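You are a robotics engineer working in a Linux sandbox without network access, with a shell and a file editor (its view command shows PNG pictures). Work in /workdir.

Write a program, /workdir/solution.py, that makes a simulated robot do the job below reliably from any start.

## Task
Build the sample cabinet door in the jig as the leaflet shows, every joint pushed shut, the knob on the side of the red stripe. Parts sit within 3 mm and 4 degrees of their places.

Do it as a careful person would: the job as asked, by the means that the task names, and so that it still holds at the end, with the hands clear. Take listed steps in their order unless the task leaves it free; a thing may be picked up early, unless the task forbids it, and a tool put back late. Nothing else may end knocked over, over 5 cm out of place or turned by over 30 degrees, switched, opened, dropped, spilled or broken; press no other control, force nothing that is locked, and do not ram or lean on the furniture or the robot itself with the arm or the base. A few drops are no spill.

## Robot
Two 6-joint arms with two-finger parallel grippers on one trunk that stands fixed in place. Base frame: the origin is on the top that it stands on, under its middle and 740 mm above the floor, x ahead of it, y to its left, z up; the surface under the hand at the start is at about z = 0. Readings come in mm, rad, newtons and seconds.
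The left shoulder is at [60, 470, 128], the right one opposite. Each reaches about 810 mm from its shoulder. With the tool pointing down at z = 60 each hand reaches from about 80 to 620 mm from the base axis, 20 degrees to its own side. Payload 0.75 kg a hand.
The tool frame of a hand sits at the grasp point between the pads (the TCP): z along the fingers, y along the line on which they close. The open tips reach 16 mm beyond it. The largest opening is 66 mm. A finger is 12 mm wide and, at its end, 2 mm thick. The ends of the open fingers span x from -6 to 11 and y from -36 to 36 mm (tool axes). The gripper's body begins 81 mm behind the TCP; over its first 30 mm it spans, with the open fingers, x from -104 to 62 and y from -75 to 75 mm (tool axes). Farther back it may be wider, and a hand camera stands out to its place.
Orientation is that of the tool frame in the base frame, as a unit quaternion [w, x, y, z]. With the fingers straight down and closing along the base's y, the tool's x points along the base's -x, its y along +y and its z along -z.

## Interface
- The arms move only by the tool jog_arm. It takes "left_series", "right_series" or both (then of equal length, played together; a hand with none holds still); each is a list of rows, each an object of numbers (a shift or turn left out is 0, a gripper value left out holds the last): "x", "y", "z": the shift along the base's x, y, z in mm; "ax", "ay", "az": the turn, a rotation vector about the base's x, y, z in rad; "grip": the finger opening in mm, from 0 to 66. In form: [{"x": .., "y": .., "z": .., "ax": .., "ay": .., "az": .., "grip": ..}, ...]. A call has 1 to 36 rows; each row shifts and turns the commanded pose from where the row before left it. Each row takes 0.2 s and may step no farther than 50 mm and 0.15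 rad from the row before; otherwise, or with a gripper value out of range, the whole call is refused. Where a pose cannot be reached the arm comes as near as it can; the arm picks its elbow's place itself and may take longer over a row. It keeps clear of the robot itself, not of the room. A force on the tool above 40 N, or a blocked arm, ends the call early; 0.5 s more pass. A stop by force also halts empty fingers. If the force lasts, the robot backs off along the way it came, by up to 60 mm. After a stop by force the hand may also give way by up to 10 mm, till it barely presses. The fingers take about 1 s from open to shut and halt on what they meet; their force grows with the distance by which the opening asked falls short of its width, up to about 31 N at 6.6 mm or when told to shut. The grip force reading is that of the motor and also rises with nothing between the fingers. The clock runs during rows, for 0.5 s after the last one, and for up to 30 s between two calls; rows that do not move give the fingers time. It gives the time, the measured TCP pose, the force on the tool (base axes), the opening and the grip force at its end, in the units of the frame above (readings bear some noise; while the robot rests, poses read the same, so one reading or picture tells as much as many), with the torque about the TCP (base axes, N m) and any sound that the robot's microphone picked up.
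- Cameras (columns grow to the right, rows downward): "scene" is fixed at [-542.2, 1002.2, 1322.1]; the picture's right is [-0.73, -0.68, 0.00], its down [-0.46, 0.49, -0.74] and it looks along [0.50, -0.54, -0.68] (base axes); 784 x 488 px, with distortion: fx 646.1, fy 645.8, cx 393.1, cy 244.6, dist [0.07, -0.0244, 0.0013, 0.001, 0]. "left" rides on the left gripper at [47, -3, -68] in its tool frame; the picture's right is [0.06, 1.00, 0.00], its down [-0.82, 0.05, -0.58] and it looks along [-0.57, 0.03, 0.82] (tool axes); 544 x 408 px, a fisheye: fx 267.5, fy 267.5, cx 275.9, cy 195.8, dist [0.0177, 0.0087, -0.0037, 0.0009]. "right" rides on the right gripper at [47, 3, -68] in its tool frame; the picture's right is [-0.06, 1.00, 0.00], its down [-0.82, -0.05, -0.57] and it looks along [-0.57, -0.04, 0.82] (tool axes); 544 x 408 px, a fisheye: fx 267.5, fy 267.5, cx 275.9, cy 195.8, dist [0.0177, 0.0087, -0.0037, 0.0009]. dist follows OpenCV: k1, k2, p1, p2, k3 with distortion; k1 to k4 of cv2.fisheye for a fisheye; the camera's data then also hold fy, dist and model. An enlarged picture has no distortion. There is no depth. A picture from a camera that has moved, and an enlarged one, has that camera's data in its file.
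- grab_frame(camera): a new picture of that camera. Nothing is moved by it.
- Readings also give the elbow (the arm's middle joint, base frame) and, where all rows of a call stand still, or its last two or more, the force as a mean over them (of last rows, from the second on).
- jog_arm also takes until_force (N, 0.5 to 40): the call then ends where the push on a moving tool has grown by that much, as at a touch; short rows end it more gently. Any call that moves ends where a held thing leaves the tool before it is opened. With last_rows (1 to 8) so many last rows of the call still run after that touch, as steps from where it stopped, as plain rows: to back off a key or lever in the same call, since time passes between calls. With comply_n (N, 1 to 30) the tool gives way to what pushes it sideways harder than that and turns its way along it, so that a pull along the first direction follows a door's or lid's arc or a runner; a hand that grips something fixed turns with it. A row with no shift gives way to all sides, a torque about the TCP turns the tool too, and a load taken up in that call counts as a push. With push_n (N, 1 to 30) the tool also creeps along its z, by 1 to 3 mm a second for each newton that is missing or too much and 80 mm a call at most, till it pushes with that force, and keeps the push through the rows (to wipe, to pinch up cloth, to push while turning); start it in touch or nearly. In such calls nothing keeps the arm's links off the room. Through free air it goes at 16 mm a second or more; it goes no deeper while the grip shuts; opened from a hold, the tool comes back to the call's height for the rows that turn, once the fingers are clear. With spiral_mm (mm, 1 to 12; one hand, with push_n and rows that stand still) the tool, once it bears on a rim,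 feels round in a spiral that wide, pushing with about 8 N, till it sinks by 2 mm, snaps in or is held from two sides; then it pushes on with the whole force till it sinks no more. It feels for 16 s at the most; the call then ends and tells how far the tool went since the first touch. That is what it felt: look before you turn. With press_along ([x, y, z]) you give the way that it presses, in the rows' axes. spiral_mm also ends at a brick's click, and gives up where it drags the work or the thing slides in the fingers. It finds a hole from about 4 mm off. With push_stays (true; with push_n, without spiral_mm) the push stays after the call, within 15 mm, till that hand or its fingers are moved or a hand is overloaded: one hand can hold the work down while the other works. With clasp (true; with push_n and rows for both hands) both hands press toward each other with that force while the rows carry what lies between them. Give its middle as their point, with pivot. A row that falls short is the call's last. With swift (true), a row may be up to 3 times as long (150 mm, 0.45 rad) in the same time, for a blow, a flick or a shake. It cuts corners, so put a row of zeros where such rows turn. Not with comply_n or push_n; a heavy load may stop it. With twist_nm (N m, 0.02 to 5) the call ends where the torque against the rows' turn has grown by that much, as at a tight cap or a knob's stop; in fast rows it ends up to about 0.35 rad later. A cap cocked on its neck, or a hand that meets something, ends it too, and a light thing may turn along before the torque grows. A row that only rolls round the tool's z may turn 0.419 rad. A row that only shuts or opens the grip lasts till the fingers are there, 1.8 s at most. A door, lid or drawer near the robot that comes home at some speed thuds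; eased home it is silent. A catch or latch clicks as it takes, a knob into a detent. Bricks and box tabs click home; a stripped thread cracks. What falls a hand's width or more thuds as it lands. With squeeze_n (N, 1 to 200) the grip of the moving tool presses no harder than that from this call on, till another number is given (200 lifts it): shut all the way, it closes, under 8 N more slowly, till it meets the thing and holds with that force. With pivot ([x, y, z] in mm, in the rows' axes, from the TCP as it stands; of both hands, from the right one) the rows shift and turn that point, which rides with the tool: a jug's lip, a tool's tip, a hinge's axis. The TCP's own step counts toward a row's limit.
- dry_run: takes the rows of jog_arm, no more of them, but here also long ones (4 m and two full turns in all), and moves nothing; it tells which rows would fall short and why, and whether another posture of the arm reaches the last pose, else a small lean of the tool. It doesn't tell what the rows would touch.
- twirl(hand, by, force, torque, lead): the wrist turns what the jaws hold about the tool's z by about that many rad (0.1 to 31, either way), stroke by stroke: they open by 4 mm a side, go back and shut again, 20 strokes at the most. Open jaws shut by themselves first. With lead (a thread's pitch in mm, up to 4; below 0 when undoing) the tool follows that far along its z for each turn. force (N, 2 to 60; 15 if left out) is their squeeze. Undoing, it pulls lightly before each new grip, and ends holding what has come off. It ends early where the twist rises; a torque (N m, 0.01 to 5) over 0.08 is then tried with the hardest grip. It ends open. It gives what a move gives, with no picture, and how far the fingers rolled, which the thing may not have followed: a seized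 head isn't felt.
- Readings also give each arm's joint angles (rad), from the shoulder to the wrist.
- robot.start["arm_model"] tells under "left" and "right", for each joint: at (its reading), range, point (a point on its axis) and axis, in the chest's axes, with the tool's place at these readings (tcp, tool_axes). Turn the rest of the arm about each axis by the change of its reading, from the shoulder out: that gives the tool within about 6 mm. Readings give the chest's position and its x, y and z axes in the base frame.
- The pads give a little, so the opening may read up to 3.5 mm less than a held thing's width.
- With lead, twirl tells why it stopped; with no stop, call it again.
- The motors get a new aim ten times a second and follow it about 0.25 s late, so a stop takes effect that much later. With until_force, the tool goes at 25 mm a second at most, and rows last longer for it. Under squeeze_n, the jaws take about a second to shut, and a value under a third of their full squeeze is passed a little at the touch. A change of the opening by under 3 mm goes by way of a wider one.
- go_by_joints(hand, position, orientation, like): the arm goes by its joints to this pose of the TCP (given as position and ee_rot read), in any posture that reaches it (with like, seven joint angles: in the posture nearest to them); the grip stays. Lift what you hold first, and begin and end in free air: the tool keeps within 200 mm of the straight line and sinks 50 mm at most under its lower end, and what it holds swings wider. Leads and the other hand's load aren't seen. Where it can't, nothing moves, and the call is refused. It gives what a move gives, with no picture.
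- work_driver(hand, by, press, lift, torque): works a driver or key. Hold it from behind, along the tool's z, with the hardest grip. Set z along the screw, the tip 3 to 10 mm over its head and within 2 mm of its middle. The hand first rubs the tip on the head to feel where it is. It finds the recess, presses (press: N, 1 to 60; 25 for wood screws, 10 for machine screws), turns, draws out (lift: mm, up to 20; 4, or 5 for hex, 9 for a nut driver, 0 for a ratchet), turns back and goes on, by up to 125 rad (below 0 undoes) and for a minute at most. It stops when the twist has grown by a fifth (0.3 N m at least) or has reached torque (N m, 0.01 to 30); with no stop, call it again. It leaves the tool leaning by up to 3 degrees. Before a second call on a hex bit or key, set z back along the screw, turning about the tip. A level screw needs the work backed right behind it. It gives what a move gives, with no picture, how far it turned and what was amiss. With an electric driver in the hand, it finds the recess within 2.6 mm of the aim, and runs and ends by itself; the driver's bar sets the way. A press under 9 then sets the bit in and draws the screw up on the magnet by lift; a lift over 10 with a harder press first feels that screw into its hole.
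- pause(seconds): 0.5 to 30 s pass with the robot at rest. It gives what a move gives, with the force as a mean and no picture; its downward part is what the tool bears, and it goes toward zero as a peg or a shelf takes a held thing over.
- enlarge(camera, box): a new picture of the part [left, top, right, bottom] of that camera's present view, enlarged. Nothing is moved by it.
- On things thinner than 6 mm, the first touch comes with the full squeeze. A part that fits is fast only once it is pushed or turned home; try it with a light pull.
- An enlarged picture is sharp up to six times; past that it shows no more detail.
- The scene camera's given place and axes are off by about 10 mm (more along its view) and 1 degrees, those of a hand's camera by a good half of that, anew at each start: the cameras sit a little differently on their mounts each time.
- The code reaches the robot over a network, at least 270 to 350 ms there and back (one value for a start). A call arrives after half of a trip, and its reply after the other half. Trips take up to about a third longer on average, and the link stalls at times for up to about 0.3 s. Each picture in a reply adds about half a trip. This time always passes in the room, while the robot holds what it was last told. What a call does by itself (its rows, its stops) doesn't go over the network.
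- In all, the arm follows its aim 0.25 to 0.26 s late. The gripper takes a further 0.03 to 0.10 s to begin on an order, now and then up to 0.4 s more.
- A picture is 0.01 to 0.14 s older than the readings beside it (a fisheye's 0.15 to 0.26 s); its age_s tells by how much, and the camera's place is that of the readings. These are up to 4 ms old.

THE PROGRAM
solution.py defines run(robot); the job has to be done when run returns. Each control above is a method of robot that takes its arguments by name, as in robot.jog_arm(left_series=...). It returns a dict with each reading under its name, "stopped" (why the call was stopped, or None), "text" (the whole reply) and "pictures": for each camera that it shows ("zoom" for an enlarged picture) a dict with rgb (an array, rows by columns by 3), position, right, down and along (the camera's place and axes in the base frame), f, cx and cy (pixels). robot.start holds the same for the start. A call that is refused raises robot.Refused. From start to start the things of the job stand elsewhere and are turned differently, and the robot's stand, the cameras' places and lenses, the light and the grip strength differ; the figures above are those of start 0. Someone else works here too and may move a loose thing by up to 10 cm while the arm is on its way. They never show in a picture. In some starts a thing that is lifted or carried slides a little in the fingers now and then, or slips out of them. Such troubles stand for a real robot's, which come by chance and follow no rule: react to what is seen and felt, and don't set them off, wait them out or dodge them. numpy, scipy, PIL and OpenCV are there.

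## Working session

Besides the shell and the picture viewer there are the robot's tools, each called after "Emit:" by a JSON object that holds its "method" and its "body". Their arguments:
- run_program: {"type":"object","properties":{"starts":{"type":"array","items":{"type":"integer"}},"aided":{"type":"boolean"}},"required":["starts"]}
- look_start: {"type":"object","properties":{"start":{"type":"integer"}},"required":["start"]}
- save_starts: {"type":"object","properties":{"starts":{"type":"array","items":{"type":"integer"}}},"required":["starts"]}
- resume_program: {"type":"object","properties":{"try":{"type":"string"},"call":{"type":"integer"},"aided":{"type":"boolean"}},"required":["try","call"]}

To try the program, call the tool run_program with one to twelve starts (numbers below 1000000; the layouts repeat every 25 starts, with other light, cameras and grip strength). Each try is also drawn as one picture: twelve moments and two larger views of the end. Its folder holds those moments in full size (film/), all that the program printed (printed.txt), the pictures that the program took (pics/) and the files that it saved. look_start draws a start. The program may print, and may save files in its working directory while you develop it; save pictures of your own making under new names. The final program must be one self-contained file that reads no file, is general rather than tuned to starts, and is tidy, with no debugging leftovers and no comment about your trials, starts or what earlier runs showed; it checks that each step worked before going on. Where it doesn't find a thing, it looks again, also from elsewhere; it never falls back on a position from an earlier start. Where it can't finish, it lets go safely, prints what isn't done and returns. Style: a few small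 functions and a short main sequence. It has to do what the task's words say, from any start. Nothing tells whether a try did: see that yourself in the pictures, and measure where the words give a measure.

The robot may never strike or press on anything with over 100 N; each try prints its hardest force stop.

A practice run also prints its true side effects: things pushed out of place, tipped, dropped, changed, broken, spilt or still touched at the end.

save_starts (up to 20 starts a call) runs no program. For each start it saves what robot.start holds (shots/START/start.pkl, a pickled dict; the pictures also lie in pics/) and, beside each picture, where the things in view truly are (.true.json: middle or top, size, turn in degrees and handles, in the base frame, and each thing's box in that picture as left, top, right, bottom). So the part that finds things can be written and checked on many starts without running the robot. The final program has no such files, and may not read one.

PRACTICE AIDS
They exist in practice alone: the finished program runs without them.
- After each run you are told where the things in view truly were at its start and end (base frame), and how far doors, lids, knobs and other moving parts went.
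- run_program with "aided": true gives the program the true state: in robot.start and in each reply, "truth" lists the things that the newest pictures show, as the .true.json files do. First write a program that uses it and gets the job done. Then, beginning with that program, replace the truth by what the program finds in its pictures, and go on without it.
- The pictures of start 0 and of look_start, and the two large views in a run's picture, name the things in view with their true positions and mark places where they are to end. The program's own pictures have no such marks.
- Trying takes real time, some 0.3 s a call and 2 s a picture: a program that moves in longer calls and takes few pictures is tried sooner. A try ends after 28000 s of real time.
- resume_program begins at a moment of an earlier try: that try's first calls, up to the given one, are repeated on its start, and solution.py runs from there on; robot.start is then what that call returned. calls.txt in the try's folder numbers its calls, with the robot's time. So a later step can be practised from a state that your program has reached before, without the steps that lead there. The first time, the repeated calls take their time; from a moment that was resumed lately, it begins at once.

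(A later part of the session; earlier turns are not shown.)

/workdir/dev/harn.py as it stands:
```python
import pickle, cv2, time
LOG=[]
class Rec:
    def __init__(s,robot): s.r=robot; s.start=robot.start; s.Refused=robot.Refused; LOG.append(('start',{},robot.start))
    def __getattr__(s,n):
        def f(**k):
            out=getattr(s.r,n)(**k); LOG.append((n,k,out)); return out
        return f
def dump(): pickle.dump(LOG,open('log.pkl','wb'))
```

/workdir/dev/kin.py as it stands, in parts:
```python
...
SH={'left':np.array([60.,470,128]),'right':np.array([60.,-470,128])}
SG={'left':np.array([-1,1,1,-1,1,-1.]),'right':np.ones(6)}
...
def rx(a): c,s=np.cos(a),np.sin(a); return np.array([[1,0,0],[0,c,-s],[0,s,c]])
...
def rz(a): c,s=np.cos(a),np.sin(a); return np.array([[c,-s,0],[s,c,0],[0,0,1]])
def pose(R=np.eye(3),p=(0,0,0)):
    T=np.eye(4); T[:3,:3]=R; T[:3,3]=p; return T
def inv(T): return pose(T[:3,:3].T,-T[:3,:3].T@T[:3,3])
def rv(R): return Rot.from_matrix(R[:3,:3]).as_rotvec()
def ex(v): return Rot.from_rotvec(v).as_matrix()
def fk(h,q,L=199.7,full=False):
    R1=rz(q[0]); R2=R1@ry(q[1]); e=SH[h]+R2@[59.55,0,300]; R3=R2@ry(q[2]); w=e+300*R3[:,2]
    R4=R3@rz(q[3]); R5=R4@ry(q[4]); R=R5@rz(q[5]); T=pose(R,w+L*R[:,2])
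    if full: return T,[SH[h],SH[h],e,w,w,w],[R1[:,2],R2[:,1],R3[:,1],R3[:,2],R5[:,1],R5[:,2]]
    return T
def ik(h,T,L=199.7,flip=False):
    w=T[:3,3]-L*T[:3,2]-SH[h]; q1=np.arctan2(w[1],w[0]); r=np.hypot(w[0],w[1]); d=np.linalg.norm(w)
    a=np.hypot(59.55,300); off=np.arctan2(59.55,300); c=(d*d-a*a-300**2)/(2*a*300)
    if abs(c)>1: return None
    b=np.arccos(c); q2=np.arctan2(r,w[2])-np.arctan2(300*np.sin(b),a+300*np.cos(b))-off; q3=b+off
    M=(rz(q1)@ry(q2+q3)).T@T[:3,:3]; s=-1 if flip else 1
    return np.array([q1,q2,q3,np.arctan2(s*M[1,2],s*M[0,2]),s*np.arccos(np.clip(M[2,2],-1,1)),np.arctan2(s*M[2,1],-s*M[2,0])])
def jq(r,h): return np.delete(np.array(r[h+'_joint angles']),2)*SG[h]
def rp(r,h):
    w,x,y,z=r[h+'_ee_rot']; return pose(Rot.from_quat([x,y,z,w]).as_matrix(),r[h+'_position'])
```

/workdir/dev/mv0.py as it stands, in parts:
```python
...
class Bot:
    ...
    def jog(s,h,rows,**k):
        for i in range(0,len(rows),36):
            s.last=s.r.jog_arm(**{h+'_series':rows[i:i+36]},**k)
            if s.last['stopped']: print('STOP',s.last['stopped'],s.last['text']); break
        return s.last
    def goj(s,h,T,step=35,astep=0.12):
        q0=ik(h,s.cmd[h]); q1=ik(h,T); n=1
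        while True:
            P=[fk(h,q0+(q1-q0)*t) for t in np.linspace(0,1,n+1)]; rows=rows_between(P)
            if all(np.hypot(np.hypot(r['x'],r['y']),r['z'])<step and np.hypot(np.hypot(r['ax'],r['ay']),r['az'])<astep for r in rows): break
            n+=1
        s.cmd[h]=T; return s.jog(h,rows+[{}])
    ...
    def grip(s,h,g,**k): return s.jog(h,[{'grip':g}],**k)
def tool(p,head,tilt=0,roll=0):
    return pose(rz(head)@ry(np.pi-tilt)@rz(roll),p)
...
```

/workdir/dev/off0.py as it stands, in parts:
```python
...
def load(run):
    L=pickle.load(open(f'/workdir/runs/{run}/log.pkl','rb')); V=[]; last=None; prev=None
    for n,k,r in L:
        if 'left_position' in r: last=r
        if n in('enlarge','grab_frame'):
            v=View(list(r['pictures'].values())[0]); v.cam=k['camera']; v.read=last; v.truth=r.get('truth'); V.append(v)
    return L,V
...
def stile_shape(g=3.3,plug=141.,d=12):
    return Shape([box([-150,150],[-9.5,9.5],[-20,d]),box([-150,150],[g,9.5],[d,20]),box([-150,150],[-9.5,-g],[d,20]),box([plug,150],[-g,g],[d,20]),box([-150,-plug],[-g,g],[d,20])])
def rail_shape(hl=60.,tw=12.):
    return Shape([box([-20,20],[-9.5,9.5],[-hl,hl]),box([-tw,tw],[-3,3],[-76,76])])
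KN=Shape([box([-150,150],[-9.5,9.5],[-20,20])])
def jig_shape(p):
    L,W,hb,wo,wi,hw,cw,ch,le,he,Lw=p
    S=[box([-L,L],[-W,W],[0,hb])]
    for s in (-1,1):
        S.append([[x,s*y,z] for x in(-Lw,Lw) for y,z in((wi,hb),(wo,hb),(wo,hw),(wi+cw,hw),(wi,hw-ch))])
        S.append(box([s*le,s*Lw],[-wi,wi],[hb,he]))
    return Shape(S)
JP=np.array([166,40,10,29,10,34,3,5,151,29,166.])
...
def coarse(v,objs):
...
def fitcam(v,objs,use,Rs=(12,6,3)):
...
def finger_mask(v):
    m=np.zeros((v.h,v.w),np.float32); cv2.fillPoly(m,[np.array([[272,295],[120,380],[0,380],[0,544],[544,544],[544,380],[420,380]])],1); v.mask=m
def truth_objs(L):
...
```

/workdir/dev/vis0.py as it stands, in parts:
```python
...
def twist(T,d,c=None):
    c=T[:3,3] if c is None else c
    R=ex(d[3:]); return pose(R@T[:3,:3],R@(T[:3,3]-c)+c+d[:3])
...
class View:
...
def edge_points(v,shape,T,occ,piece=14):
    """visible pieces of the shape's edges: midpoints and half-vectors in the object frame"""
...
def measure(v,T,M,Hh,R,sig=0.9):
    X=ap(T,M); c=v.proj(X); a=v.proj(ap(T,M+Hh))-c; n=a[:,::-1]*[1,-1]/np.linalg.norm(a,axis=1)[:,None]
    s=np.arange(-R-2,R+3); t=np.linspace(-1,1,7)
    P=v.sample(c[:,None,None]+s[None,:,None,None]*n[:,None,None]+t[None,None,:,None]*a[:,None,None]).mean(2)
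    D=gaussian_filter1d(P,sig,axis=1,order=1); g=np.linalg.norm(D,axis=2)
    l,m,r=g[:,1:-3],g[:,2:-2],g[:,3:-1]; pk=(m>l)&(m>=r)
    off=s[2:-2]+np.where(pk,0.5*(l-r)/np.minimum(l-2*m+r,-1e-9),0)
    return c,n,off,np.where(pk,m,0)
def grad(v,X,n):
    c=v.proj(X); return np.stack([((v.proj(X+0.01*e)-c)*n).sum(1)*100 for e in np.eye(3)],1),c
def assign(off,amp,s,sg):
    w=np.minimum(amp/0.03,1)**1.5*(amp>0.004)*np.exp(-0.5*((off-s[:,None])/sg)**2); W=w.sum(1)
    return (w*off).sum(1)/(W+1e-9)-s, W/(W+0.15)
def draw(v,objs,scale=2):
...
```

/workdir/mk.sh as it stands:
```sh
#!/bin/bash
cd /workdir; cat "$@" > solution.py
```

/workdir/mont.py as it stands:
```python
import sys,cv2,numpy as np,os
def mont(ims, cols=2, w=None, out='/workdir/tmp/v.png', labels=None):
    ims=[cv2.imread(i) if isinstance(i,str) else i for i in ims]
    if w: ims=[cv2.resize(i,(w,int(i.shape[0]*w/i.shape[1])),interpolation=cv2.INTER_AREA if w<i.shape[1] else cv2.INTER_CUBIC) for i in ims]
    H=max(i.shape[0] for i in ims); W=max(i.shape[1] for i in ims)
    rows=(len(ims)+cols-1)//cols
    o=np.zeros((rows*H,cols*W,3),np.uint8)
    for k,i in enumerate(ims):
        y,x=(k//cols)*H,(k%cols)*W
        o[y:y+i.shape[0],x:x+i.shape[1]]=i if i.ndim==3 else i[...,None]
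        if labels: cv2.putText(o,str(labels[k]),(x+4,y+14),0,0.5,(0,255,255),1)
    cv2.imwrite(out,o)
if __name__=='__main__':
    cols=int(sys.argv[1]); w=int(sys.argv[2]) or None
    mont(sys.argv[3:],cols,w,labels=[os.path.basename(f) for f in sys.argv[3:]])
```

View /workdir/tmp/v.png

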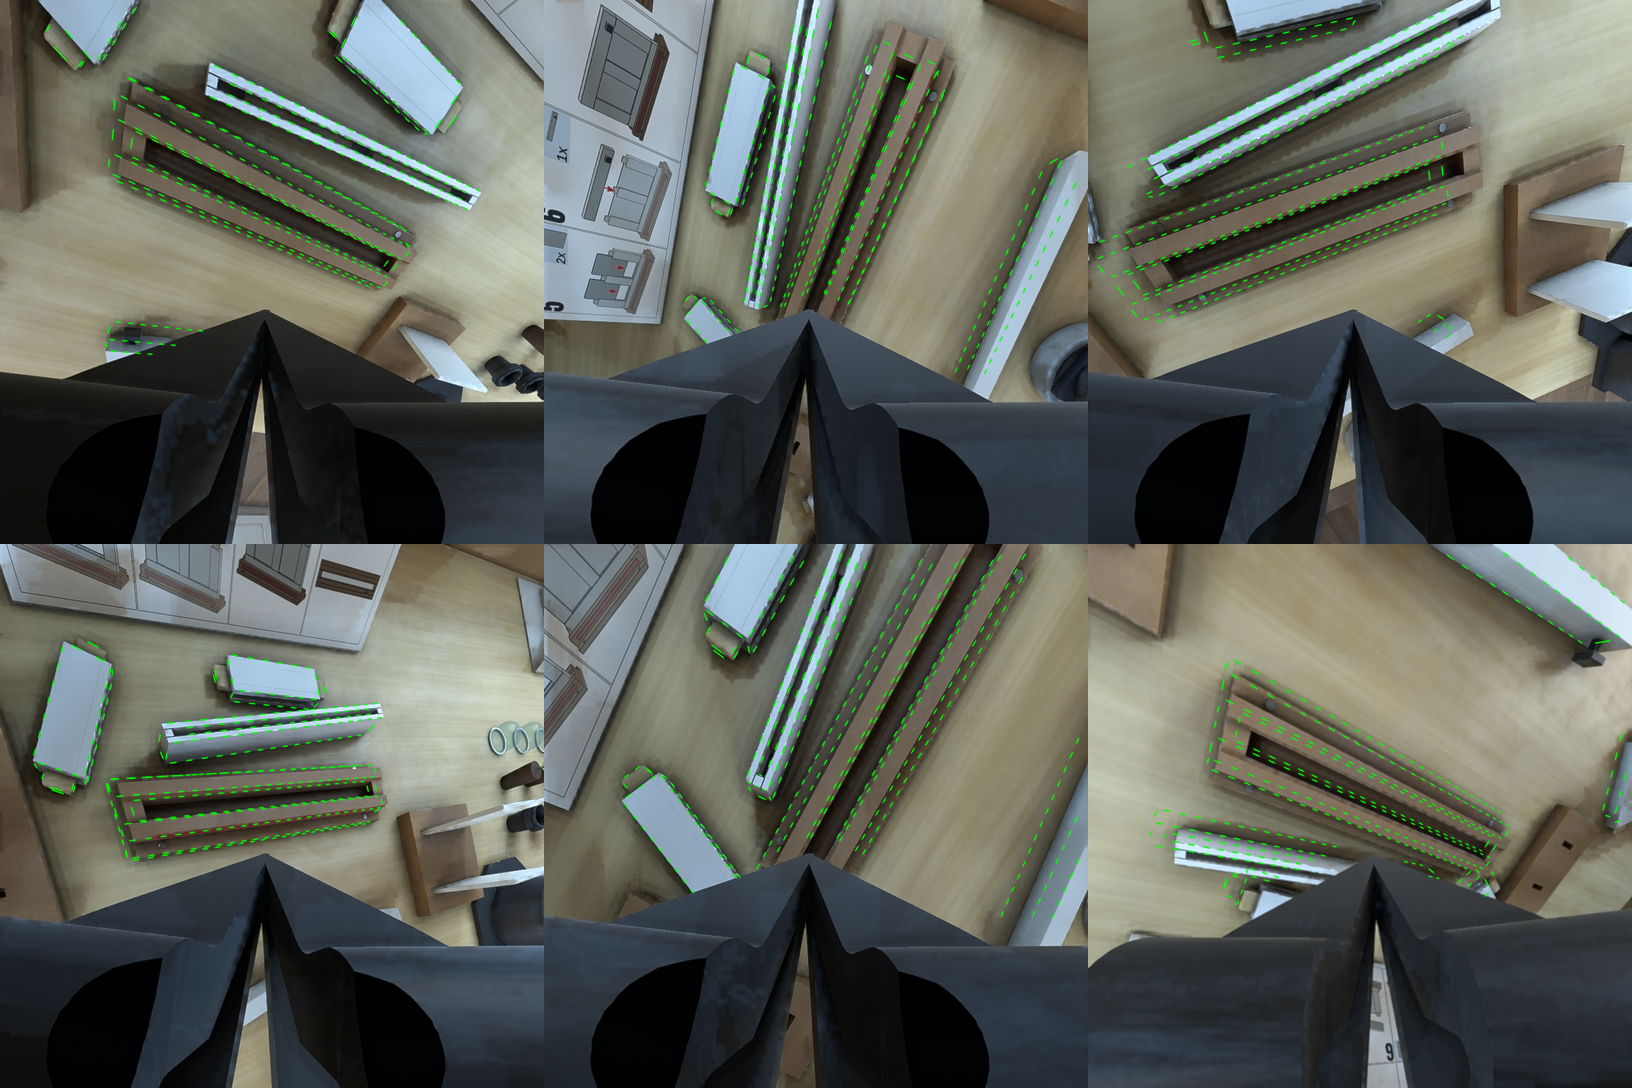

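```bash
cd /workdir && cat >> dev/off0.py <<'EOF'
def tpose(t):
    a=np.radians(t['yaw'])
    if 'rail' in t['name'] and 'holder' not in t['name']: return pose(rz(a)@rx(np.pi/2),[*t['centre'][:2],9.5])
    if t['name']=='knob stile': return pose(rz(a),t['centre'])@pose(p=[0,9.5,0])
    return pose(rz(a),t['centre'])
def bundle(V,makers,P,Ts,Rs=(6,4,3,3),fixP=(),T0s=None,wprior=None,Psig=3.0):
    """makers: list of (fn(P)->Shape)"""
    T0s=T0s or [T.copy() for T in Ts]; nP=len(P); no=len(Ts); N=nP+3*no+6*len(V); P0=P.copy()
    for R in Rs:
        sh=[m(P) for m in makers]; objs=list(zip(sh,Ts)); data=[]
        dS=[[ (m(P+1e-3*e).pts-s.pts)/1e-3 for e in np.eye(nP)] for m,s in zip(makers,sh)]
        for vi,v in enumerate(V):
            for oi,(s,T) in enumerate(objs):
                M,Hh,I=edge_points(v,s,T,objs)
                if not len(M): continue
                a,b=s.edges[I,0],s.edges[I,1]; t=np.linalg.norm(M-a,axis=1)/np.linalg.norm(b-a,axis=1)
                ia=np.linalg.norm(s.pts[None]-a[:,None],axis=2).argmin(1); ib=np.linalg.norm(s.pts[None]-b[:,None],axis=2).argmin(1)
                D=np.array(dS[oi]); dM=(D[:,ia]*(1-t)[None,:,None]+D[:,ib]*t[None,:,None]).transpose(1,2,0)
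                data.append((vi,oi,M,dM)+measure(v,T,M,Hh,R))
        Pm=P.copy()
        for sg in np.geomspace(R/2,max(R/6,0.6),4):
            H=np.zeros((N,N)); b=np.zeros(N); st=np.zeros((len(V),3))
            for vi,oi,M,dM,c0,n,off,amp in data:
                v=V[vi]; T=Ts[oi]; X=ap(T,M+dM@(P-Pm)); g,c=grad(v,X,n); e,w=assign(off,amp,((c-c0)*n).sum(1),sg)
                J=np.hstack([np.einsum('ni,nik->nk',g@T[:3,:3],dM),g[:,:2],np.cross(X-T[:3,3],g)[:,2:],-g,-np.cross(X-v.T[:3,3],g)])
                ix=np.r_[np.arange(nP),nP+3*oi+np.arange(3),nP+3*no+6*vi+np.arange(6)]
                H[np.ix_(ix,ix)]+=J.T@(J*w[:,None]); b[ix]+=J.T@(w*e); st[vi]+=[w.sum(),len(w),(w*e*e).sum()]
            pr=np.r_[[1e8 if i in fixP else 1/Psig**2 for i in range(nP)],np.concatenate([np.array([1/.3**2,1/.3**2,1/.005**2])*(1 if wprior is None else wprior[i]) for i in range(no)]),np.tile([1/15**2]*3+[1/.08**2]*3,len(V))]
            d0=np.concatenate([P-P0]+[np.r_[(T-T0)[:2,3],rv(T[:3,:3]@T0[:3,:3].T)[2]] for T,T0 in zip(Ts,T0s)]+[np.r_[v.T[:3,3]-v.T0[:3,3],rv(v.T[:3,:3]@v.T0[:3,:3].T)] for v in V])
            d=np.linalg.solve(H+np.diag(pr),b-pr*d0); P=P+d[:nP]
            for i in range(no): x=d[nP+3*i:][:3]; Ts[i]=twist(Ts[i],np.array([x[0],x[1],0,0,0,x[2]]))
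            for i,v in enumerate(V): v.T=twist(v.T,d[nP+3*no+6*i:][:6]); v.H=H[nP+3*no+6*i:,nP+3*no+6*i:][:6,:6].copy(); v.q=st[i,0]/max(st[i,1],1)
        print(R,P,'q',st[:,0].sum()/st[:,1].sum(),'rms',np.sqrt(st[:,2].sum()/st[:,0].sum()))
    return P,Ts
EOF
cat > tmp/a.py <<'EOF'
exec(open('/workdir/dev/off0.py').read())
L,V=load('006_start2'); V=V[:-1]; O=truth_objs(L)
for i,v in enumerate(V):
    finger_mask(v); coarse(v,O); q=fitcam(v,O,O,(8,4,3))
makers=[]
for s,T in O:
    n=len(s.planes)
    makers.append((lambda P:stile_shape(P[11],P[12])) if n==5 else (lambda P:rail_shape(P[13],P[14])) if n==2 else (lambda P:KN))
makers.append(lambda P:jig_shape(P[:11]))
Ts=[T for s,T in O]+[pose(rz(np.pi/2),[312,-20,0])]
P=np.r_[JP,3.3,141,60,12]
P,Ts=bundle(V,makers,P,Ts,Rs=(10,8),fixP=range(15),wprior=[1]*5+[1e-4])
P,Ts=bundle(V,makers,P,Ts,Rs=(6,4,3,3),wprior=[1]*5+[1e-4])
O=[(m(P),T) for m,T in zip(makers,Ts)]
for v in V:
    if v.q<0.6: print('refit',v.q); coarse(v,O[:5]); print(fitcam(v,O,O,(12,8,4,3)))
P,Ts=bundle(V,makers,P,Ts,Rs=(3,3),wprior=[1]*5+[1e-4])
for T in Ts: print(T[:3,3],np.degrees(np.arctan2(T[1,0],T[0,0])))
print(np.array([v.q for v in V]))
pickle.dump(([(v.cam,v.T0,v.T,v.H,v.q,v.read) for v in V],P,Ts),open('tmp/T2.pkl','wb'))
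O=[(m(P),T) for m,T in zip(makers,Ts)]
mont([draw(V[i],O,2)[100:700] for i in (7,)],1)
EOF
time python3 tmp/a.py
```

```text
10 [166.   40.   10.   29.   10.   34.    3.    5.  151.   29.  166.    3.3 141.   60.   12. ] q 0.8206268677885457 rms 0.8552952744405247
8 [166.   40.   10.   29.   10.   34.    3.    5.  151.   29.  166.    3.3 141.   60.   12. ] q 0.7944704541616912 rms 0.8138876395053398
6 [165.95  40.02   9.46  28.17   9.62  35.9    1.81   8.66 149.21  30.89 166.9    3.46 140.9   60.3   12.11] q 0.7685622146908189 rms 0.6543050317061219
4 [165.18  40.07   9.07  27.65   9.38  36.08   2.04  10.83 149.63  30.41 167.17   3.51 141.49  60.25  12.18] q 0.6990297434805851 rms 0.5840259022859883
3 [164.81  40.08   8.94  27.36   9.28  35.6    2.17  10.77 149.69  30.18 167.29   3.53 141.67  60.26  12.05] q 0.6804754531472826 rms 0.5440796288029935
3 [164.59  40.11   9.08  26.93   9.26  34.32   2.24   9.94 149.85  29.62 167.57   3.54 142.02  60.28  12.08] q 0.6864187360816252 rms 0.5322621316909719
refit 0.5875729567895644
(np.float64(0.6657087464251705), 285)
refit 0.5413138841872096
(np.float64(0.709895866968573), 228)
refit 0.3583606399159513
(np.float64(0.40049208262670283), 260)
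refit 0.5639144389530436
(np.float64(0.6285555640436233), 240)
refit 0.5304472101933
(np.float64(0.392118642916474), 270)
refit 0.5997906607073749
(np.float64(0.3286486057307577), 295)
3 [164.73  40.11   9.49  26.39   9.34  33.16   2.35   8.76 150.3   28.93 168.07   3.55 142.14  60.27  12.15] q 0.701313501060244 rms 0.5190318235006552
3 [164.59  40.12   9.25  26.35   9.35  32.78   2.43   8.42 150.42  28.52 168.23   3.57 142.26  60.27  12.14] q 0.7041240648888306 rms 0.5038968619554973
[392.8 -55.9  20. ] -84.0195915035096
[103.15  -9.98  20.  ] 101.30311306665111
[144.47 330.25   9.5 ] 131.65692796560378
[411.1  165.94   9.5 ] -115.63873555986443
[455.97 -64.03   9.5 ] 177.57734568517418
[309.89 -20.23   0.  ] 89.90719737480313
[0.74 0.74 0.69 0.75 0.78 0.75 0.78 0.62 0.75 0.82 0.76 0.78 0.76 0.73 0.73 0.71 0.73 0.71 0.73 0.7  0.76 0.77 0.69 0.71 0.36 0.73 0.62 0.73 0.74 0.71 0.72 0.71 0.76 0.72 0.78
 0.76 0.72 0.36 0.71 0.76 0.28 0.78 0.76 0.72]
real	0m14.579s
user	0m14.397s
sys	0m0.376s
```

View /workdir/tmp/v.png

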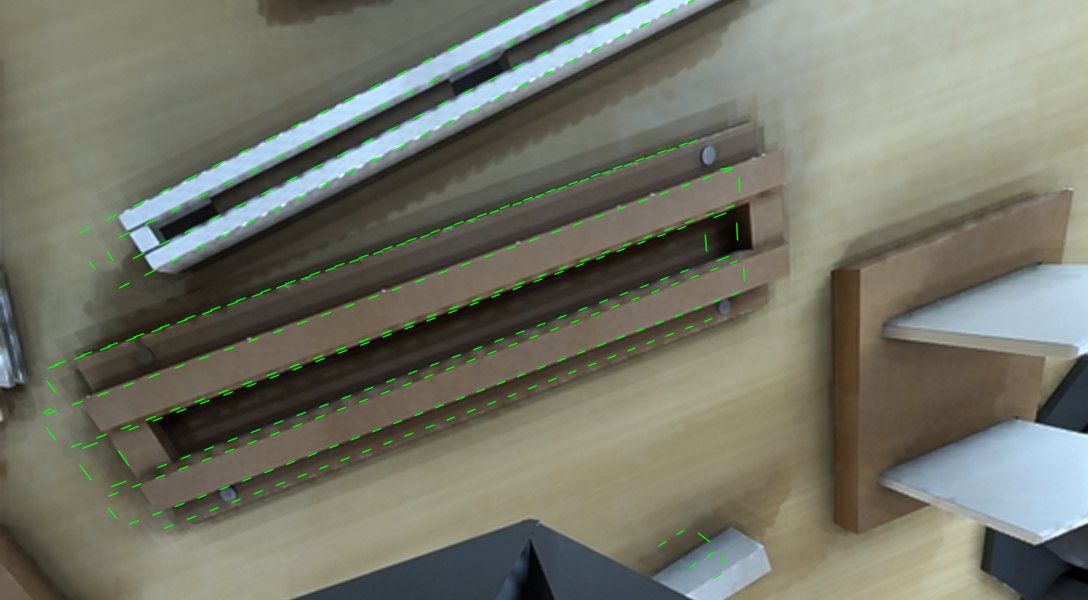

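```bash
cd /workdir && cat >> dev/off0.py <<'EOF'
from scipy.optimize import least_squares
def qread(r,h):
    q=jq(r,h); M=rp(r,h)
    f=lambda x:np.r_[(x-q)/0.0007,(fk(h,x)[:3,3]-M[:3,3])/0.1,rv(fk(h,x)[:3,:3].T@M[:3,:3])/0.0015]
    return least_squares(f,q).x
def grav(h,q):
    T,O,A=fk(h,q,full=True); g=np.array([0,0,-1.])
    coms=[((O[1]+O[2])/2,0.8,1),((O[2]+O[3])/2,0.75,2),(O[3]+T[:3,2]*90,0.75,5)]
    return np.array([sum(m*np.cross(c-O[j],g)@A[j] for c,m,k in coms if k>=j) for j in range(6)])*9.81e-3
def cam_model(h,q,T0,x,terms):
    dq=x[:6].copy(); Tn=fk(h,q); Mt=inv(Tn)@T0; k=12
    if 'g' in terms: dq[1:5]+=x[k:k+4]*grav(h,q)[1:5]; k+=4
    if 's' in terms: dq+=x[k:k+6]*(q-[0,0,1.3,0,1.3,0]); k+=6
    if 'b' in terms: dq[1:5]+=x[k:k+4]*np.tanh(grav(h,q)[1:5]/.05); k+=4
    T=fk(h,q+dq)
    if 'p' in terms: T=pose(ex(x[k+3:k+6]),SH[h]+x[k:k+3]*300)@pose(p=-SH[h])@T; k+=6
    if 'l' in terms: T=T@pose(p=[0,0,0])
    return T@Mt@pose(ex(x[9:12]),x[6:9]*300)
def fit_model(h,D,terms,show=True):
    n=12+4*('g' in terms)+6*('s' in terms)+6*('p' in terms)+4*('b' in terms)
    def res(x,raw=False):
        out=[]
        for q,T0,T,H in D:
            C=cam_model(h,q,T0,x,terms); d=np.r_[C[:3,3]-T[:3,3],rv(C[:3,:3]@T[:3,:3].T)]
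            S=np.linalg.inv(H+1e-6*np.eye(6))*1.0+np.diag([.5**2]*3+[.002**2]*3)
            out.append(d if raw else np.linalg.solve(np.linalg.cholesky(S),d))
        return np.array(out) if raw else np.r_[np.concatenate(out),x/np.r_[[.06]*6,[.02]*6,[.03]*(n-12)]]
    r=least_squares(res,np.zeros(n),loss='soft_l1',f_scale=2); e=res(r.x,True)
    if show: print(h,terms,'cost',round(r.cost,1),'med',np.median(abs(e[:,:3]),0),np.degrees(np.median(abs(e[:,3:]),0)),'\n   dq',np.degrees(r.x[:6]),'mount',r.x[6:9]*300,np.degrees(r.x[9:12]),np.degrees(r.x[12:]))
    return r.x,e
EOF
cat > tmp/a.py <<'EOF'
exec(open('/workdir/dev/off0.py').read())
import os
for run in ('006_start2','006_start27'):
    L,V=load(run); V=V[:-1]; O=truth_objs(L); _,P,Ts=pickle.load(open('tmp/T2.pkl','rb'))
    makers=[]
    for s,T in O:
        n=len(s.planes)
        makers.append((lambda P:stile_shape(P[11],P[12])) if n==5 else (lambda P:rail_shape(P[13],P[14])) if n==2 else (lambda P:KN))
    makers.append(lambda P:jig_shape(P[:11])); Ts=[T for s,T in O]+[Ts[-1]]
    OO=[(m(P),T) for m,T in zip(makers,Ts)]
    for v in V:
        v.qq=qread(v.read,v.cam); finger_mask(v); coarse(v,O); fitcam(v,OO,OO,(8,4,3))
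    for it in range(2):
        P,Ts=bundle(V,makers,P,Ts,Rs=(3,3),wprior=[1]*5+[1e-2]); OO=[(m(P),T) for m,T in zip(makers,Ts)]
        for h in SH:
            D=[(v.qq,v.T0,v.T,v.H) for v in V if v.cam==h and v.q>0.66]
            x,e=fit_model(h,D,'g',False)
            for v in V:
                if v.cam==h:
                    T=v.T; v.T=cam_model(h,v.qq,v.T0,x,'g'); q=fitcam(v,OO,OO,(8,4,3))[0]
                    if q<v.q: v.T=T
    P,Ts=bundle(V,makers,P,Ts,Rs=(3,2),wprior=[1]*5+[1e-2]);print(np.array([v.q for v in V]))
    pickle.dump(([(v.cam,v.T0,v.T,v.H,v.q,v.qq,v.read) for v in V],P,Ts),open(f'tmp/{run}.pkl','wb'))
    for h in SH:
        D=[(v.qq,v.T0,v.T,v.H) for v in V if v.cam==h and v.q>0.6]
        for terms in ('','g','gp','gs','gb'): fit_model(h,D,terms)
EOF
time python3 tmp/a.py
```

```text
3 [164.55  40.14   9.13  26.34   9.32  32.63   2.51   8.49 150.52  28.41 168.33   3.57 142.26  60.27  12.08] q 0.7023411627303999 rms 0.5043245121140671
3 [164.56  40.15   9.11  26.35   9.32  32.53   2.5    8.39 150.58  28.32 168.41   3.57 142.5   60.28  12.09] q 0.704304095098233 rms 0.5010551831990655
3 [166.13  40.25   9.13  26.34   9.36  32.4    2.5    7.97 150.46  28.29 168.32   3.59 142.24  60.35  12.14] q 0.7424190491758086 rms 0.4716446173500877
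3 [165.69  40.26   9.09  26.34   9.35  32.38   2.5    8.03 150.46  28.28 168.34   3.58 142.24  60.36  12.12] q 0.743327435907478 rms 0.4692574430001752
3 [165.7   40.28   9.09  26.35   9.36  32.33   2.5    8.   150.52  28.23 168.4    3.58 142.28  60.39  12.13] q 0.7431503329737371 rms 0.4686608658801781
2 [165.66  40.28   9.2   26.34   9.42  32.26   2.54   7.29 150.55  28.17 168.43   3.6  142.29  60.39  12.13] q 0.744243784365321 rms 0.44817582553254354
[0.74 0.73 0.71 0.75 0.77 0.74 0.78 0.77 0.77 0.82 0.76 0.77 0.77 0.74 0.74 0.75 0.73 0.8  0.74 0.76 0.74 0.77 0.7  0.73 0.64 0.75 0.74 0.73 0.76 0.7  0.71 0.76 0.74 0.72 0.78
 0.76 0.72 0.75 0.7  0.75 0.71 0.78 0.77 0.72]
left  cost 60.2 med [0.76 1.14 0.9 ] [0.11 0.16 0.04] 
   dq [-0.55 -0.18  0.04 -0.2  -1.64 -7.17] mount [2.56 4.61 7.42] [ 0.34  0.37 -0.53] []
left g cost 37.4 med [0.69 1.15 0.64] [0.15 0.08 0.05] 
   dq [-0.5  -0.89 -0.23 -0.29 -1.65 -7.18] mount [2.37 3.63 8.36] [ 0.33  0.37 -0.46] [0.09 0.12 0.59 0.25]
left gp cost 18.3 med [0.39 0.41 0.39] [0.1  0.09 0.02] 
   dq [-0.11  0.04 -1.31 -0.24 -1.54 -6.76] mount [2.58 3.55 6.95] [ 0.24  0.39 -0.51] [ 0.02  0.22 -0.09 -0.13 -0.97  0.16 -0.15  0.05  0.15 -0.03]
left gs cost 30.5 med [0.57 0.94 0.49] [0.14 0.08 0.05] 
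   dq [-0.04 -0.88 -0.91 -0.25 -1.36 -7.18] mount [2.53 2.17 9.87] [ 0.3   0.37 -0.47] [ 0.05  0.27  0.38  0.25  0.46  0.43  0.21  0.03  0.13 -0.03]
left gb cost 37.2 med [0.67 1.16 0.64] [0.15 0.09 0.05] 
   dq [-0.5  -0.72 -0.16 -0.29 -1.62 -7.18] mount [2.38 3.64 8.38] [ 0.33  0.37 -0.46] [ 0.09  0.11  0.45  0.29 -0.18 -0.04  0.04 -0.04]
right  cost 75.1 med [1.19 1.2  0.73] [0.12 0.2  0.06] 
   dq [-1.58  0.46 -0.64  2.32  1.77 -1.64] mount [-2.88  4.43 -0.43] [-0.24  0.09 -0.03] []
right g cost 54.4 med [1.21 1.09 0.56] [0.14 0.16 0.05] 
   dq [-1.53  0.95 -1.04  2.28  1.82 -1.67] mount [-2.78  5.01 -1.5 ] [-0.31  0.03  0.03] [-0.07  0.13 -0.66 -1.04]
right gp cost 20.6 med [0.47 0.49 0.3 ] [0.07 0.1  0.04] 
   dq [-0.86  0.31 -0.08  2.31  1.59 -1.19] mount [-3.32  3.51  1.42] [-0.25  0.13  0.07] [-0.01  0.04  0.19 -0.23  0.91 -0.11  0.67  0.11 -0.12 -0.21]
right gs cost 45.5 med [0.93 0.77 0.48] [0.11 0.14 0.07] 
   dq [-0.79  1.21 -0.71  2.32  1.12 -1.7 ] mount [-2.86  6.83 -4.27] [-0.28  0.04  0.03] [-0.1   0.18 -0.69 -0.61 -0.75 -0.09 -0.25 -0.23  0.26  0.03]
right gb cost 54.1 med [1.21 1.12 0.55] [0.13 0.16 0.05] 
   dq [-1.53  0.76 -0.89  2.27  1.79 -1.66] mount [-2.79  5.01 -1.52] [-0.31  0.03  0.03] [-0.07  0.15 -0.76 -1.18  0.21 -0.22  0.02  0.06]
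3 [164.34  40.2    8.6   26.34   9.1   32.69   2.56   9.61 150.26  28.45 168.25   3.35 142.08  60.39  11.99] q 0.6935580138270323 rms 0.5307369720271805
3 [164.57  40.17   8.4   26.34   8.95  32.76   2.66  11.38 150.29  28.43 168.26   3.35 142.11  60.31  12.01] q 0.6959531810695015 rms 0.5307860869626693
3 [164.55  40.31   8.36  26.36   8.84  32.59   2.73  14.73 150.31  28.43 168.22   3.39 142.07  60.31  12.12] q 0.743935535074427 rms 0.501988905707037
3 [164.48  40.31   8.17  26.38   9.15  32.54   2.42  16.19 150.26  28.38 168.23   3.39 142.08  60.32  12.11] q 0.7426863840383595 rms 0.4943644968608378
3 [164.45  40.32   8.24  26.38   9.25  32.6    2.32  16.68 150.3   28.43 168.21   3.39 142.06  60.34  12.16] q 0.7434799417976307 rms 0.49039030858770905
2 [164.41  40.35   8.34  26.38   9.28  32.51   2.32  16.79 150.32  28.39 168.26   3.4  142.08  60.35  12.19] q 0.7447271673564345 rms 0.4832907363133415
[0.72 0.7  0.71 0.71 0.79 0.69 0.79 0.69 0.73 0.79 0.75 0.76 0.76 0.69 0.7  0.73 0.73 0.75 0.72 0.71 0.77 0.74 0.71 0.75 0.66 0.75 0.76 0.77 0.75 0.74 0.78 0.77 0.78 0.76 0.79
 0.78 0.76 0.74 0.78 0.77 0.75 0.78 0.77 0.75]
left  cost 91.9 med [1.05 1.98 1.12] [0.26 0.24 0.03] 
   dq [-0.39 -0.24  0.2  -0.23 -1.6  -5.17] mount [ 2.03  3.9  -8.14] [ 0.78  0.49 -1.31] []
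left g cost 57.2 med [0.97 1.43 0.78] [0.2  0.16 0.04] 
   dq [-0.3  -1.15 -0.16 -0.39 -1.58 -5.55] mount [ 2.06  2.61 -6.84] [ 0.8   0.28 -0.91] [0.11 0.16 0.87 0.17]
left gp cost 39.2 med [0.62 0.51 0.42] [0.07 0.12 0.02] 
   dq [-0.12 -0.15 -1.28 -0.31 -1.53 -5.72] mount [ 2.86  2.16 -7.66] [ 0.71  0.06 -0.66] [ 0.03  0.25  0.12 -0.12 -0.75  0.52 -0.15  0.04  0.16 -0.03]
left gs cost 51.6 med [0.99 1.49 0.81] [0.2  0.11 0.05] 
   dq [ 0.12 -1.63 -0.24 -0.36 -1.36 -5.66] mount [ 2.32  1.27 -5.44] [ 0.76  0.22 -0.83] [ 0.19  0.14  0.34  0.35  0.43 -0.18  0.19 -0.16  0.1  -0.02]
left gb cost 56.9 med [0.99 1.44 0.78] [0.19 0.14 0.04] 
   dq [-0.3  -0.92 -0.12 -0.38 -1.68 -5.57] mount [ 2.08  2.61 -6.8 ] [ 0.79  0.28 -0.89] [ 0.11  0.16  0.72  0.12 -0.23 -0.03  0.04  0.11]
right  cost 91.8 med [1.95 1.02 0.91] [0.13 0.29 0.05] 
   dq [-1.64  0.54 -0.63  2.37  1.81 -2.59] mount [ 1.71 -1.3  -2.89] [0.26 0.83 0.27] []
right g cost 75.3 med [2.01 1.   0.56] [0.17 0.33 0.04] 
   dq [-1.58  0.96 -0.81  2.33  1.83 -2.56] mount [ 1.79 -0.75 -3.97] [0.19 0.81 0.28] [-0.06  0.07 -0.61 -1.01]
right gp cost 24.9 med [0.94 0.58 0.41] [0.11 0.14 0.03] 
   dq [-0.85  0.07  0.25  2.28  1.57 -2.03] mount [ 1.2  -2.15 -1.04] [0.26 0.94 0.3 ] [ 0.   -0.03  0.1  -0.18  0.98 -0.09  0.69  0.02  0.12 -0.21]
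right gs cost 58.9 med [1.49 0.75 0.52] [0.13 0.2  0.07] 
   dq [-0.52  1.71 -0.35  2.41  0.86 -2.63] mount [ 1.7   1.89 -8.06] [0.22 0.81 0.29] [-0.19  0.14 -0.56 -0.6  -1.09  0.33 -0.26 -0.25  0.37  0.02]
right gb cost 75.2 med [2.03 1.   0.56] [0.17 0.33 0.04] 
   dq [-1.58  0.77 -0.67  2.32  1.83 -2.56] mount [ 1.79 -0.76 -3.97] [0.19 0.81 0.28] [-0.06  0.08 -0.71 -1.03  0.19 -0.17  0.03  0.01]
real	1m32.930s
user	1m32.546s
sys	0m0.534s
```

```bash
cd /workdir
cat > tmp/a.py <<'EOF'
exec(open('/workdir/dev/off0.py').read())
ims=[]
for h in SH:
    A=np.array([pickle.load(open(f'shots/{i}/start.pkl','rb'))['pictures'][h]['rgb'][:,:,::-1] for i in range(25)])
    ims.append(cv2.resize(np.clip(A.mean(0)*1.5,0,255).astype(np.uint8),None,fx=1.4,fy=1.4))
mont(ims,2)
for i in range(25):
    s=pickle.load(open(f'shots/{i}/start.pkl','rb')); o=[]
    for h in SH:
        q=np.delete(np.array(s['arm_model'][h]['at']),2)*SG[h]; v=View(s['pictures'][h]); X=inv(fk(h,q))@v.T0; o+=[X[:3,3],np.degrees(rv(X))]
    if i%3==0: print(i,*o)
EOF
time python3 tmp/a.py
```

```text
0 [ 48.04  -3.79 -68.87] [-28.11 -26.54  83.57] [ 47.04   3.   -68.1 ] [-26.91 -28.66  90.26]
3 [ 45.83  -1.65 -69.07] [-28.07 -26.4   83.69] [ 47.33   2.58 -67.61] [-26.8  -28.52  90.35]
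6 [ 45.34  -3.04 -69.02] [-28.02 -26.54  83.58] [ 47.11   2.91 -67.97] [-26.79 -28.66  90.25]
9 [ 41.37  -0.8  -62.26] [-28.19 -26.42  83.72] [ 47.15   2.63 -67.82] [-26.97 -28.54  90.39]
12 [ 45.72  -3.29 -68.9 ] [-28.15 -26.46  83.57] [ 46.97   3.13 -68.06] [-26.9  -28.56  90.25]
15 [ 45.54  -3.9  -69.19] [-28.05 -26.45  83.73] [ 46.86   3.06 -67.87] [-26.81 -28.56  90.38]
18 [ 45.16  -3.83 -68.98] [-28.08 -26.51  83.63] [ 47.13   2.9  -67.48] [-26.87 -28.65  90.29]
21 [ 46.03  -2.09 -68.84] [-28.15 -26.37  83.63] [ 47.09   2.68 -67.88] [-26.93 -28.46  90.29]
24 [ 48.25  -2.86 -68.88] [-28.15 -26.54  83.43] [ 46.96   2.76 -67.95] [-26.93 -28.64  90.12]
real	0m0.743s
user	0m0.761s
sys	0m0.117s
```

View /workdir/tmp/v.png

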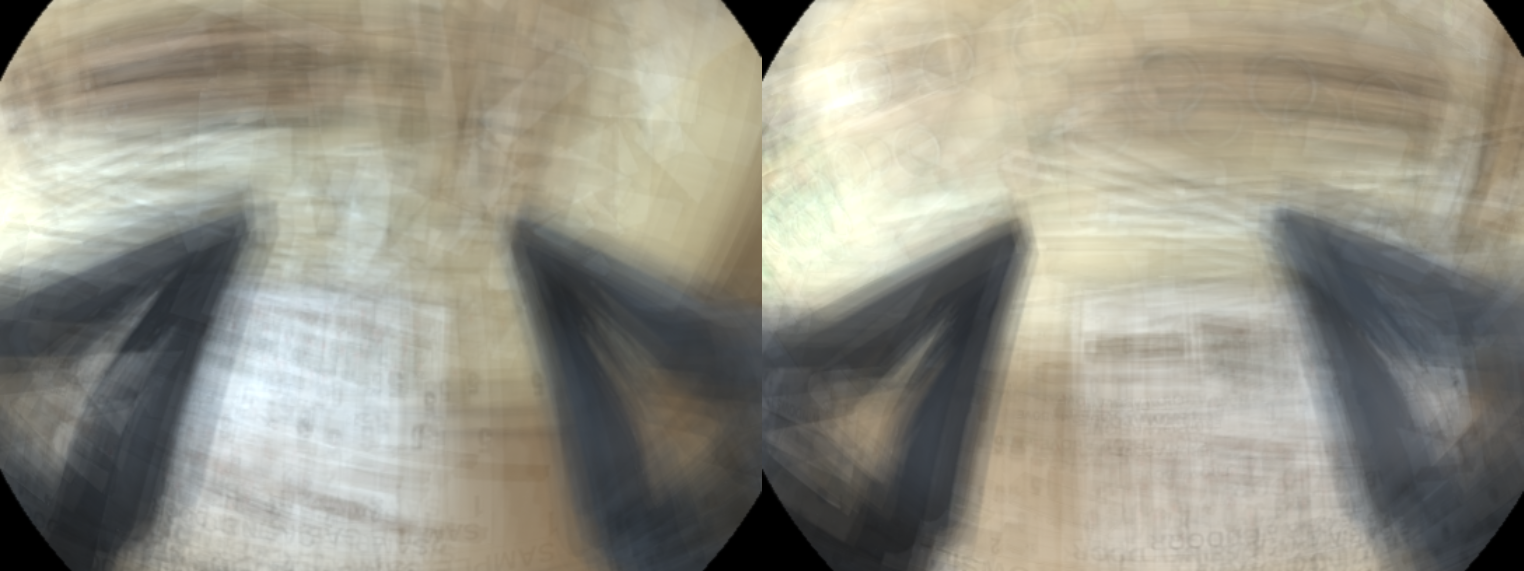

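```bash
cd /workdir && cat > dev/p3.py <<'EOF'
def run(robot):
    robot=Rec(robot); b=Bot(robot); np.set_printoptions(precision=1,suppress=True,linewidth=200)
    try:
        b.goj('right',tool([250,-200,200],0.9))
        b.goj('left',tool([350,560,110],0,-0.45))
        for g in (66,50,35,19,0):
            b.grip('left',g); b.jog('left',[{},{}]); robot.enlarge(camera='left',box=[90,40,460,408])
        b.grip('left',66)
        p=robot.start['pictures']['scene']
        for ro in (0,np.pi/2):
            d=np.array([300,150,200])-p['position']; hd=np.arctan2(d[1],d[0])
            T=tool([300,150,200],hd,0,-ro); print(ik('left',T)); b.goj('left',T)
            d=np.array([300,150,300])-p['position']; u=p['cx']+p['f']*(d@p['right'])/(d@p['along']); v=p['cy']+p['f']*(d@p['down'])/(d@p['along'])
            robot.enlarge(camera='scene',box=[int(u-130),int(max(0,v-90)),int(u+130),int(v+90)])
        h='left'; b.goj(h,tool([310,60,200],-1.2,0.3))
        def show(tag):
            r=b.last; M=rp(r,h); print(tag,'pos-cmd',M[:3,3]-b.cmd[h][:3,3],'pos',M[:3,3],'dq mrad',(ik(h,b.cmd[h])-jq(r,h))*1000,'F',np.array(r[h+'_force']))
        show('a'); b.jog(h,[{}]*3); show('b')
        for ax in range(3):
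            for s in [2]*6+[-2]*10+[2]*4:
                T=b.cmd[h].copy(); T[ax,3]+=s; b.cmd[h]=T; b.jog(h,[{'xyz'[ax]:s}]); show('xyz'[ax]+str(s))
    finally: dump()
EOF
./mk.sh dev/kin.py dev/harn.py dev/mv0.py dev/p3.py
```

```text
(no output)
```

Emit:
{"method": "run_program", "body": {"starts": [2]}}

```text
start 2: the program ran to its end; ended at 114 s after 85 calls; force stops 0; side effects: none; picture: runs/007_start2/film.png
truly, at the start (base frame, mm): plain stile middle [393.0, -56.0, 20.0], turned -84.0 degrees; knob stile middle [113.0, -8.0, 20.0], turned 101.0 degrees; end rail middle [144.0, 330.0, 10.0], turned 132.0 degrees; end rail middle [411.0, 166.0, 10.0], turned -116.0 degrees; middle rail middle [456.0, -64.0, 10.0], turned 177.0 degrees; door panel middle [145.0, -302.0, 72.0], turned -90.0 degrees; door panel middle [235.0, -303.0, 72.0], turned -90.0 degrees; rail holder middle [325.0, 270.0, 12.0], turned -90.0 degrees; panel holder middle [192.0, -303.0, 13.0], turned -90.0 degrees; door leaflet middle [614.0, -20.0, 133.0], turned -90.0 degrees
truly, at the end (base frame, mm): plain stile middle [393.0, -56.0, 20.0], turned -84.0 degrees; knob stile middle [113.0, -8.0, 20.0], turned 101.0 degrees; end rail middle [144.0, 330.0, 10.0], turned 132.0 degrees; end rail middle [411.0, 166.0, 10.0], turned -116.0 degrees; middle rail middle [456.0, -64.0, 10.0], turned 177.0 degrees; door panel middle [145.0, -302.0, 72.0], turned -90.0 degrees; door panel middle [235.0, -303.0, 72.0], turned -90.0 degrees; panel holder middle [192.0, -303.0, 13.0], turned -90.0 degrees; rail holder middle [325.0, 270.0, 12.0], turned -90.0 degrees; door leaflet middle [614.0, -20.0, 133.0], turned -90.0 degrees; seedling plug middle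 [305.0, -539.0, 33.0], turned 10.0 degrees; dome middle [385.0, -539.0, 18.0], turned 180.0 degrees
1.8 -19.5  -8.6] F [ 2.7 -6.1  3.5]
y2 pos-cmd [-1.4 -1.4 -1. ] pos [308.6  58.6 199. ] dq mrad [ -5.7 -12.   15.7  23.  -21.8  -8.7] F [ 4.5 -7.3  4.4]
z2 pos-cmd [-1.2 -0.6 -3.7] pos [308.8  59.4 198.3] dq mrad [ -5.7 -12.4   7.6  23.2 -13.2  -9.1] F [ 1.4 -1.5 -2. ]
z2 pos-cmd [-1.5  0.4 -6. ] pos [308.5  60.4 198. ] dq mrad [ -7.7 -12.7   1.4  23.3 -13.7  -9.6] F [-2.9  2.9 -5.2]
z2 pos-cmd [-1.4  0.7 -6.4] pos [308.6  60.7 199.6] dq mrad [ -7.7 -13.    0.1  23.4 -14.2 -10. ] F [-3.3  3.7 -6.6]
z2 pos-cmd [-0.9 -0.1 -5.4] pos [309.1  59.9 202.6] dq mrad [ -7.7 -13.3   4.8  23.6 -12.6 -10.4] F [-3.9  4.6 -6.9]
z2 pos-cmd [-0.3  0.1 -5. ] pos [309.7  60.1 205. ] dq mrad [ -8.7 -13.5   5.4  23.7 -15.1 -12.9] F [-3.9  4.8 -6.8]
z2 pos-cmd [-0.2  0.3 -4.4] pos [309.8  60.3 207.6] dq mrad [ -8.7 -13.6   6.9  23.9 -15.5 -13.3] F [-4.   4.8 -6.3]
z-2 pos-cmd [-0.1  0.3 -2.1] pos [309.9  60.3 207.9] dq mrad [ -8.7 -13.5  13.4  23.7 -24.1 -12.9] F [ 3.4 -6.7  2.9]
z-2 pos-cmd [ 0.3 -0.2 -0.8] pos [310.3  59.8 207.2] dq mrad [ -8.7 -13.3  16.8  23.6 -23.6 -12.4] F [ 4.9 -9.1  5.1]
z-2 pos-cmd [ 0.   0.  -1.9] pos [310.   60.  204.1] dq mrad [ -8.7 -13.   14.1  23.4 -19.2 -12. ] F [ 6.4 -8.7  4.6]
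z-2 pos-cmd [ 0.4 -0.2 -0.8] pos [310.4  59.8 203.2] dq mrad [ -8.7 -10.7  15.4  23.3 -18.7 -11.6] F [ 3.6 -7.4  4.8]
z-2 pos-cmd [ 0.1  0.3 -1.3] pos [310.1  60.3 200.7] dq mrad [ -8.7 -10.4  14.6  23.2 -20.2 -11.1] F [ 5.4 -8.7  5. ]
z-2 pos-cmd [0.3 0.  0.2] pos [310.3  60.  200.2] dq mrad [ -8.7 -10.   16.7  23.  -21.8 -10.7] F [ 3.8 -6.1  5.4]
z-2 pos-cmd [ 0.4  0.1 -0.8] pos [310.4  60.1 197.2] dq mrad [ -8.7  -9.6  12.8  22.9 -19.2 -10.3] F [ 4.5 -7.   5. ]
z-2 pos-cmd [ 0.2  0.2 -0.6] pos [310.2  60.2 195.4] dq mrad [ -8.7  -9.1  13.8  22.7 -20.7  -9.8] F [ 5.4 -7.6  5.8]
z-2 pos-cmd [-0.1  0.5 -0.7] pos [309.9  60.5 193.3] dq mrad [ -8.7  -8.6  10.8  22.5 -20.2  -9.4] F [ 5.8 -7.2  4.4]
z-2 pos-cmd [-0.2  1.  -0.2] pos [309.8  61.  191.8] dq mrad [ -8.7  -8.   11.7  22.4 -21.6  -8.9] F [ 5.6 -8.3  4.4]
z2 pos-cmd [-0.2  0.9 -2.2] pos [309.8  60.9 191.8] dq mrad [ -8.7  -8.6   5.8  22.5 -13.2 -11.4] F [ 2.7 -2.2 -0.9]
z2 pos-cmd [-1.   1.7 -4.7] pos [309.   61.7 191.3] dq mrad [ -8.7  -9.1  -0.2  22.7 -13.7 -11.8] F [-1.3  2.1 -5. ]
z2 pos-cmd [-1.4  2.2 -6.2] pos [308.6  62.2 191.8] dq mrad [ -8.7  -9.6  -4.2  22.9 -12.2 -12.3] F [-3.1  3.8 -6.3]
z2 pos-cmd [-1.2  1.4 -4.9] pos [308.8  61.4 195.1] dq mrad [ -8.7 -10.   -2.3  23.  -12.8 -12.7] F [-2.7  4.4 -5.8]
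```

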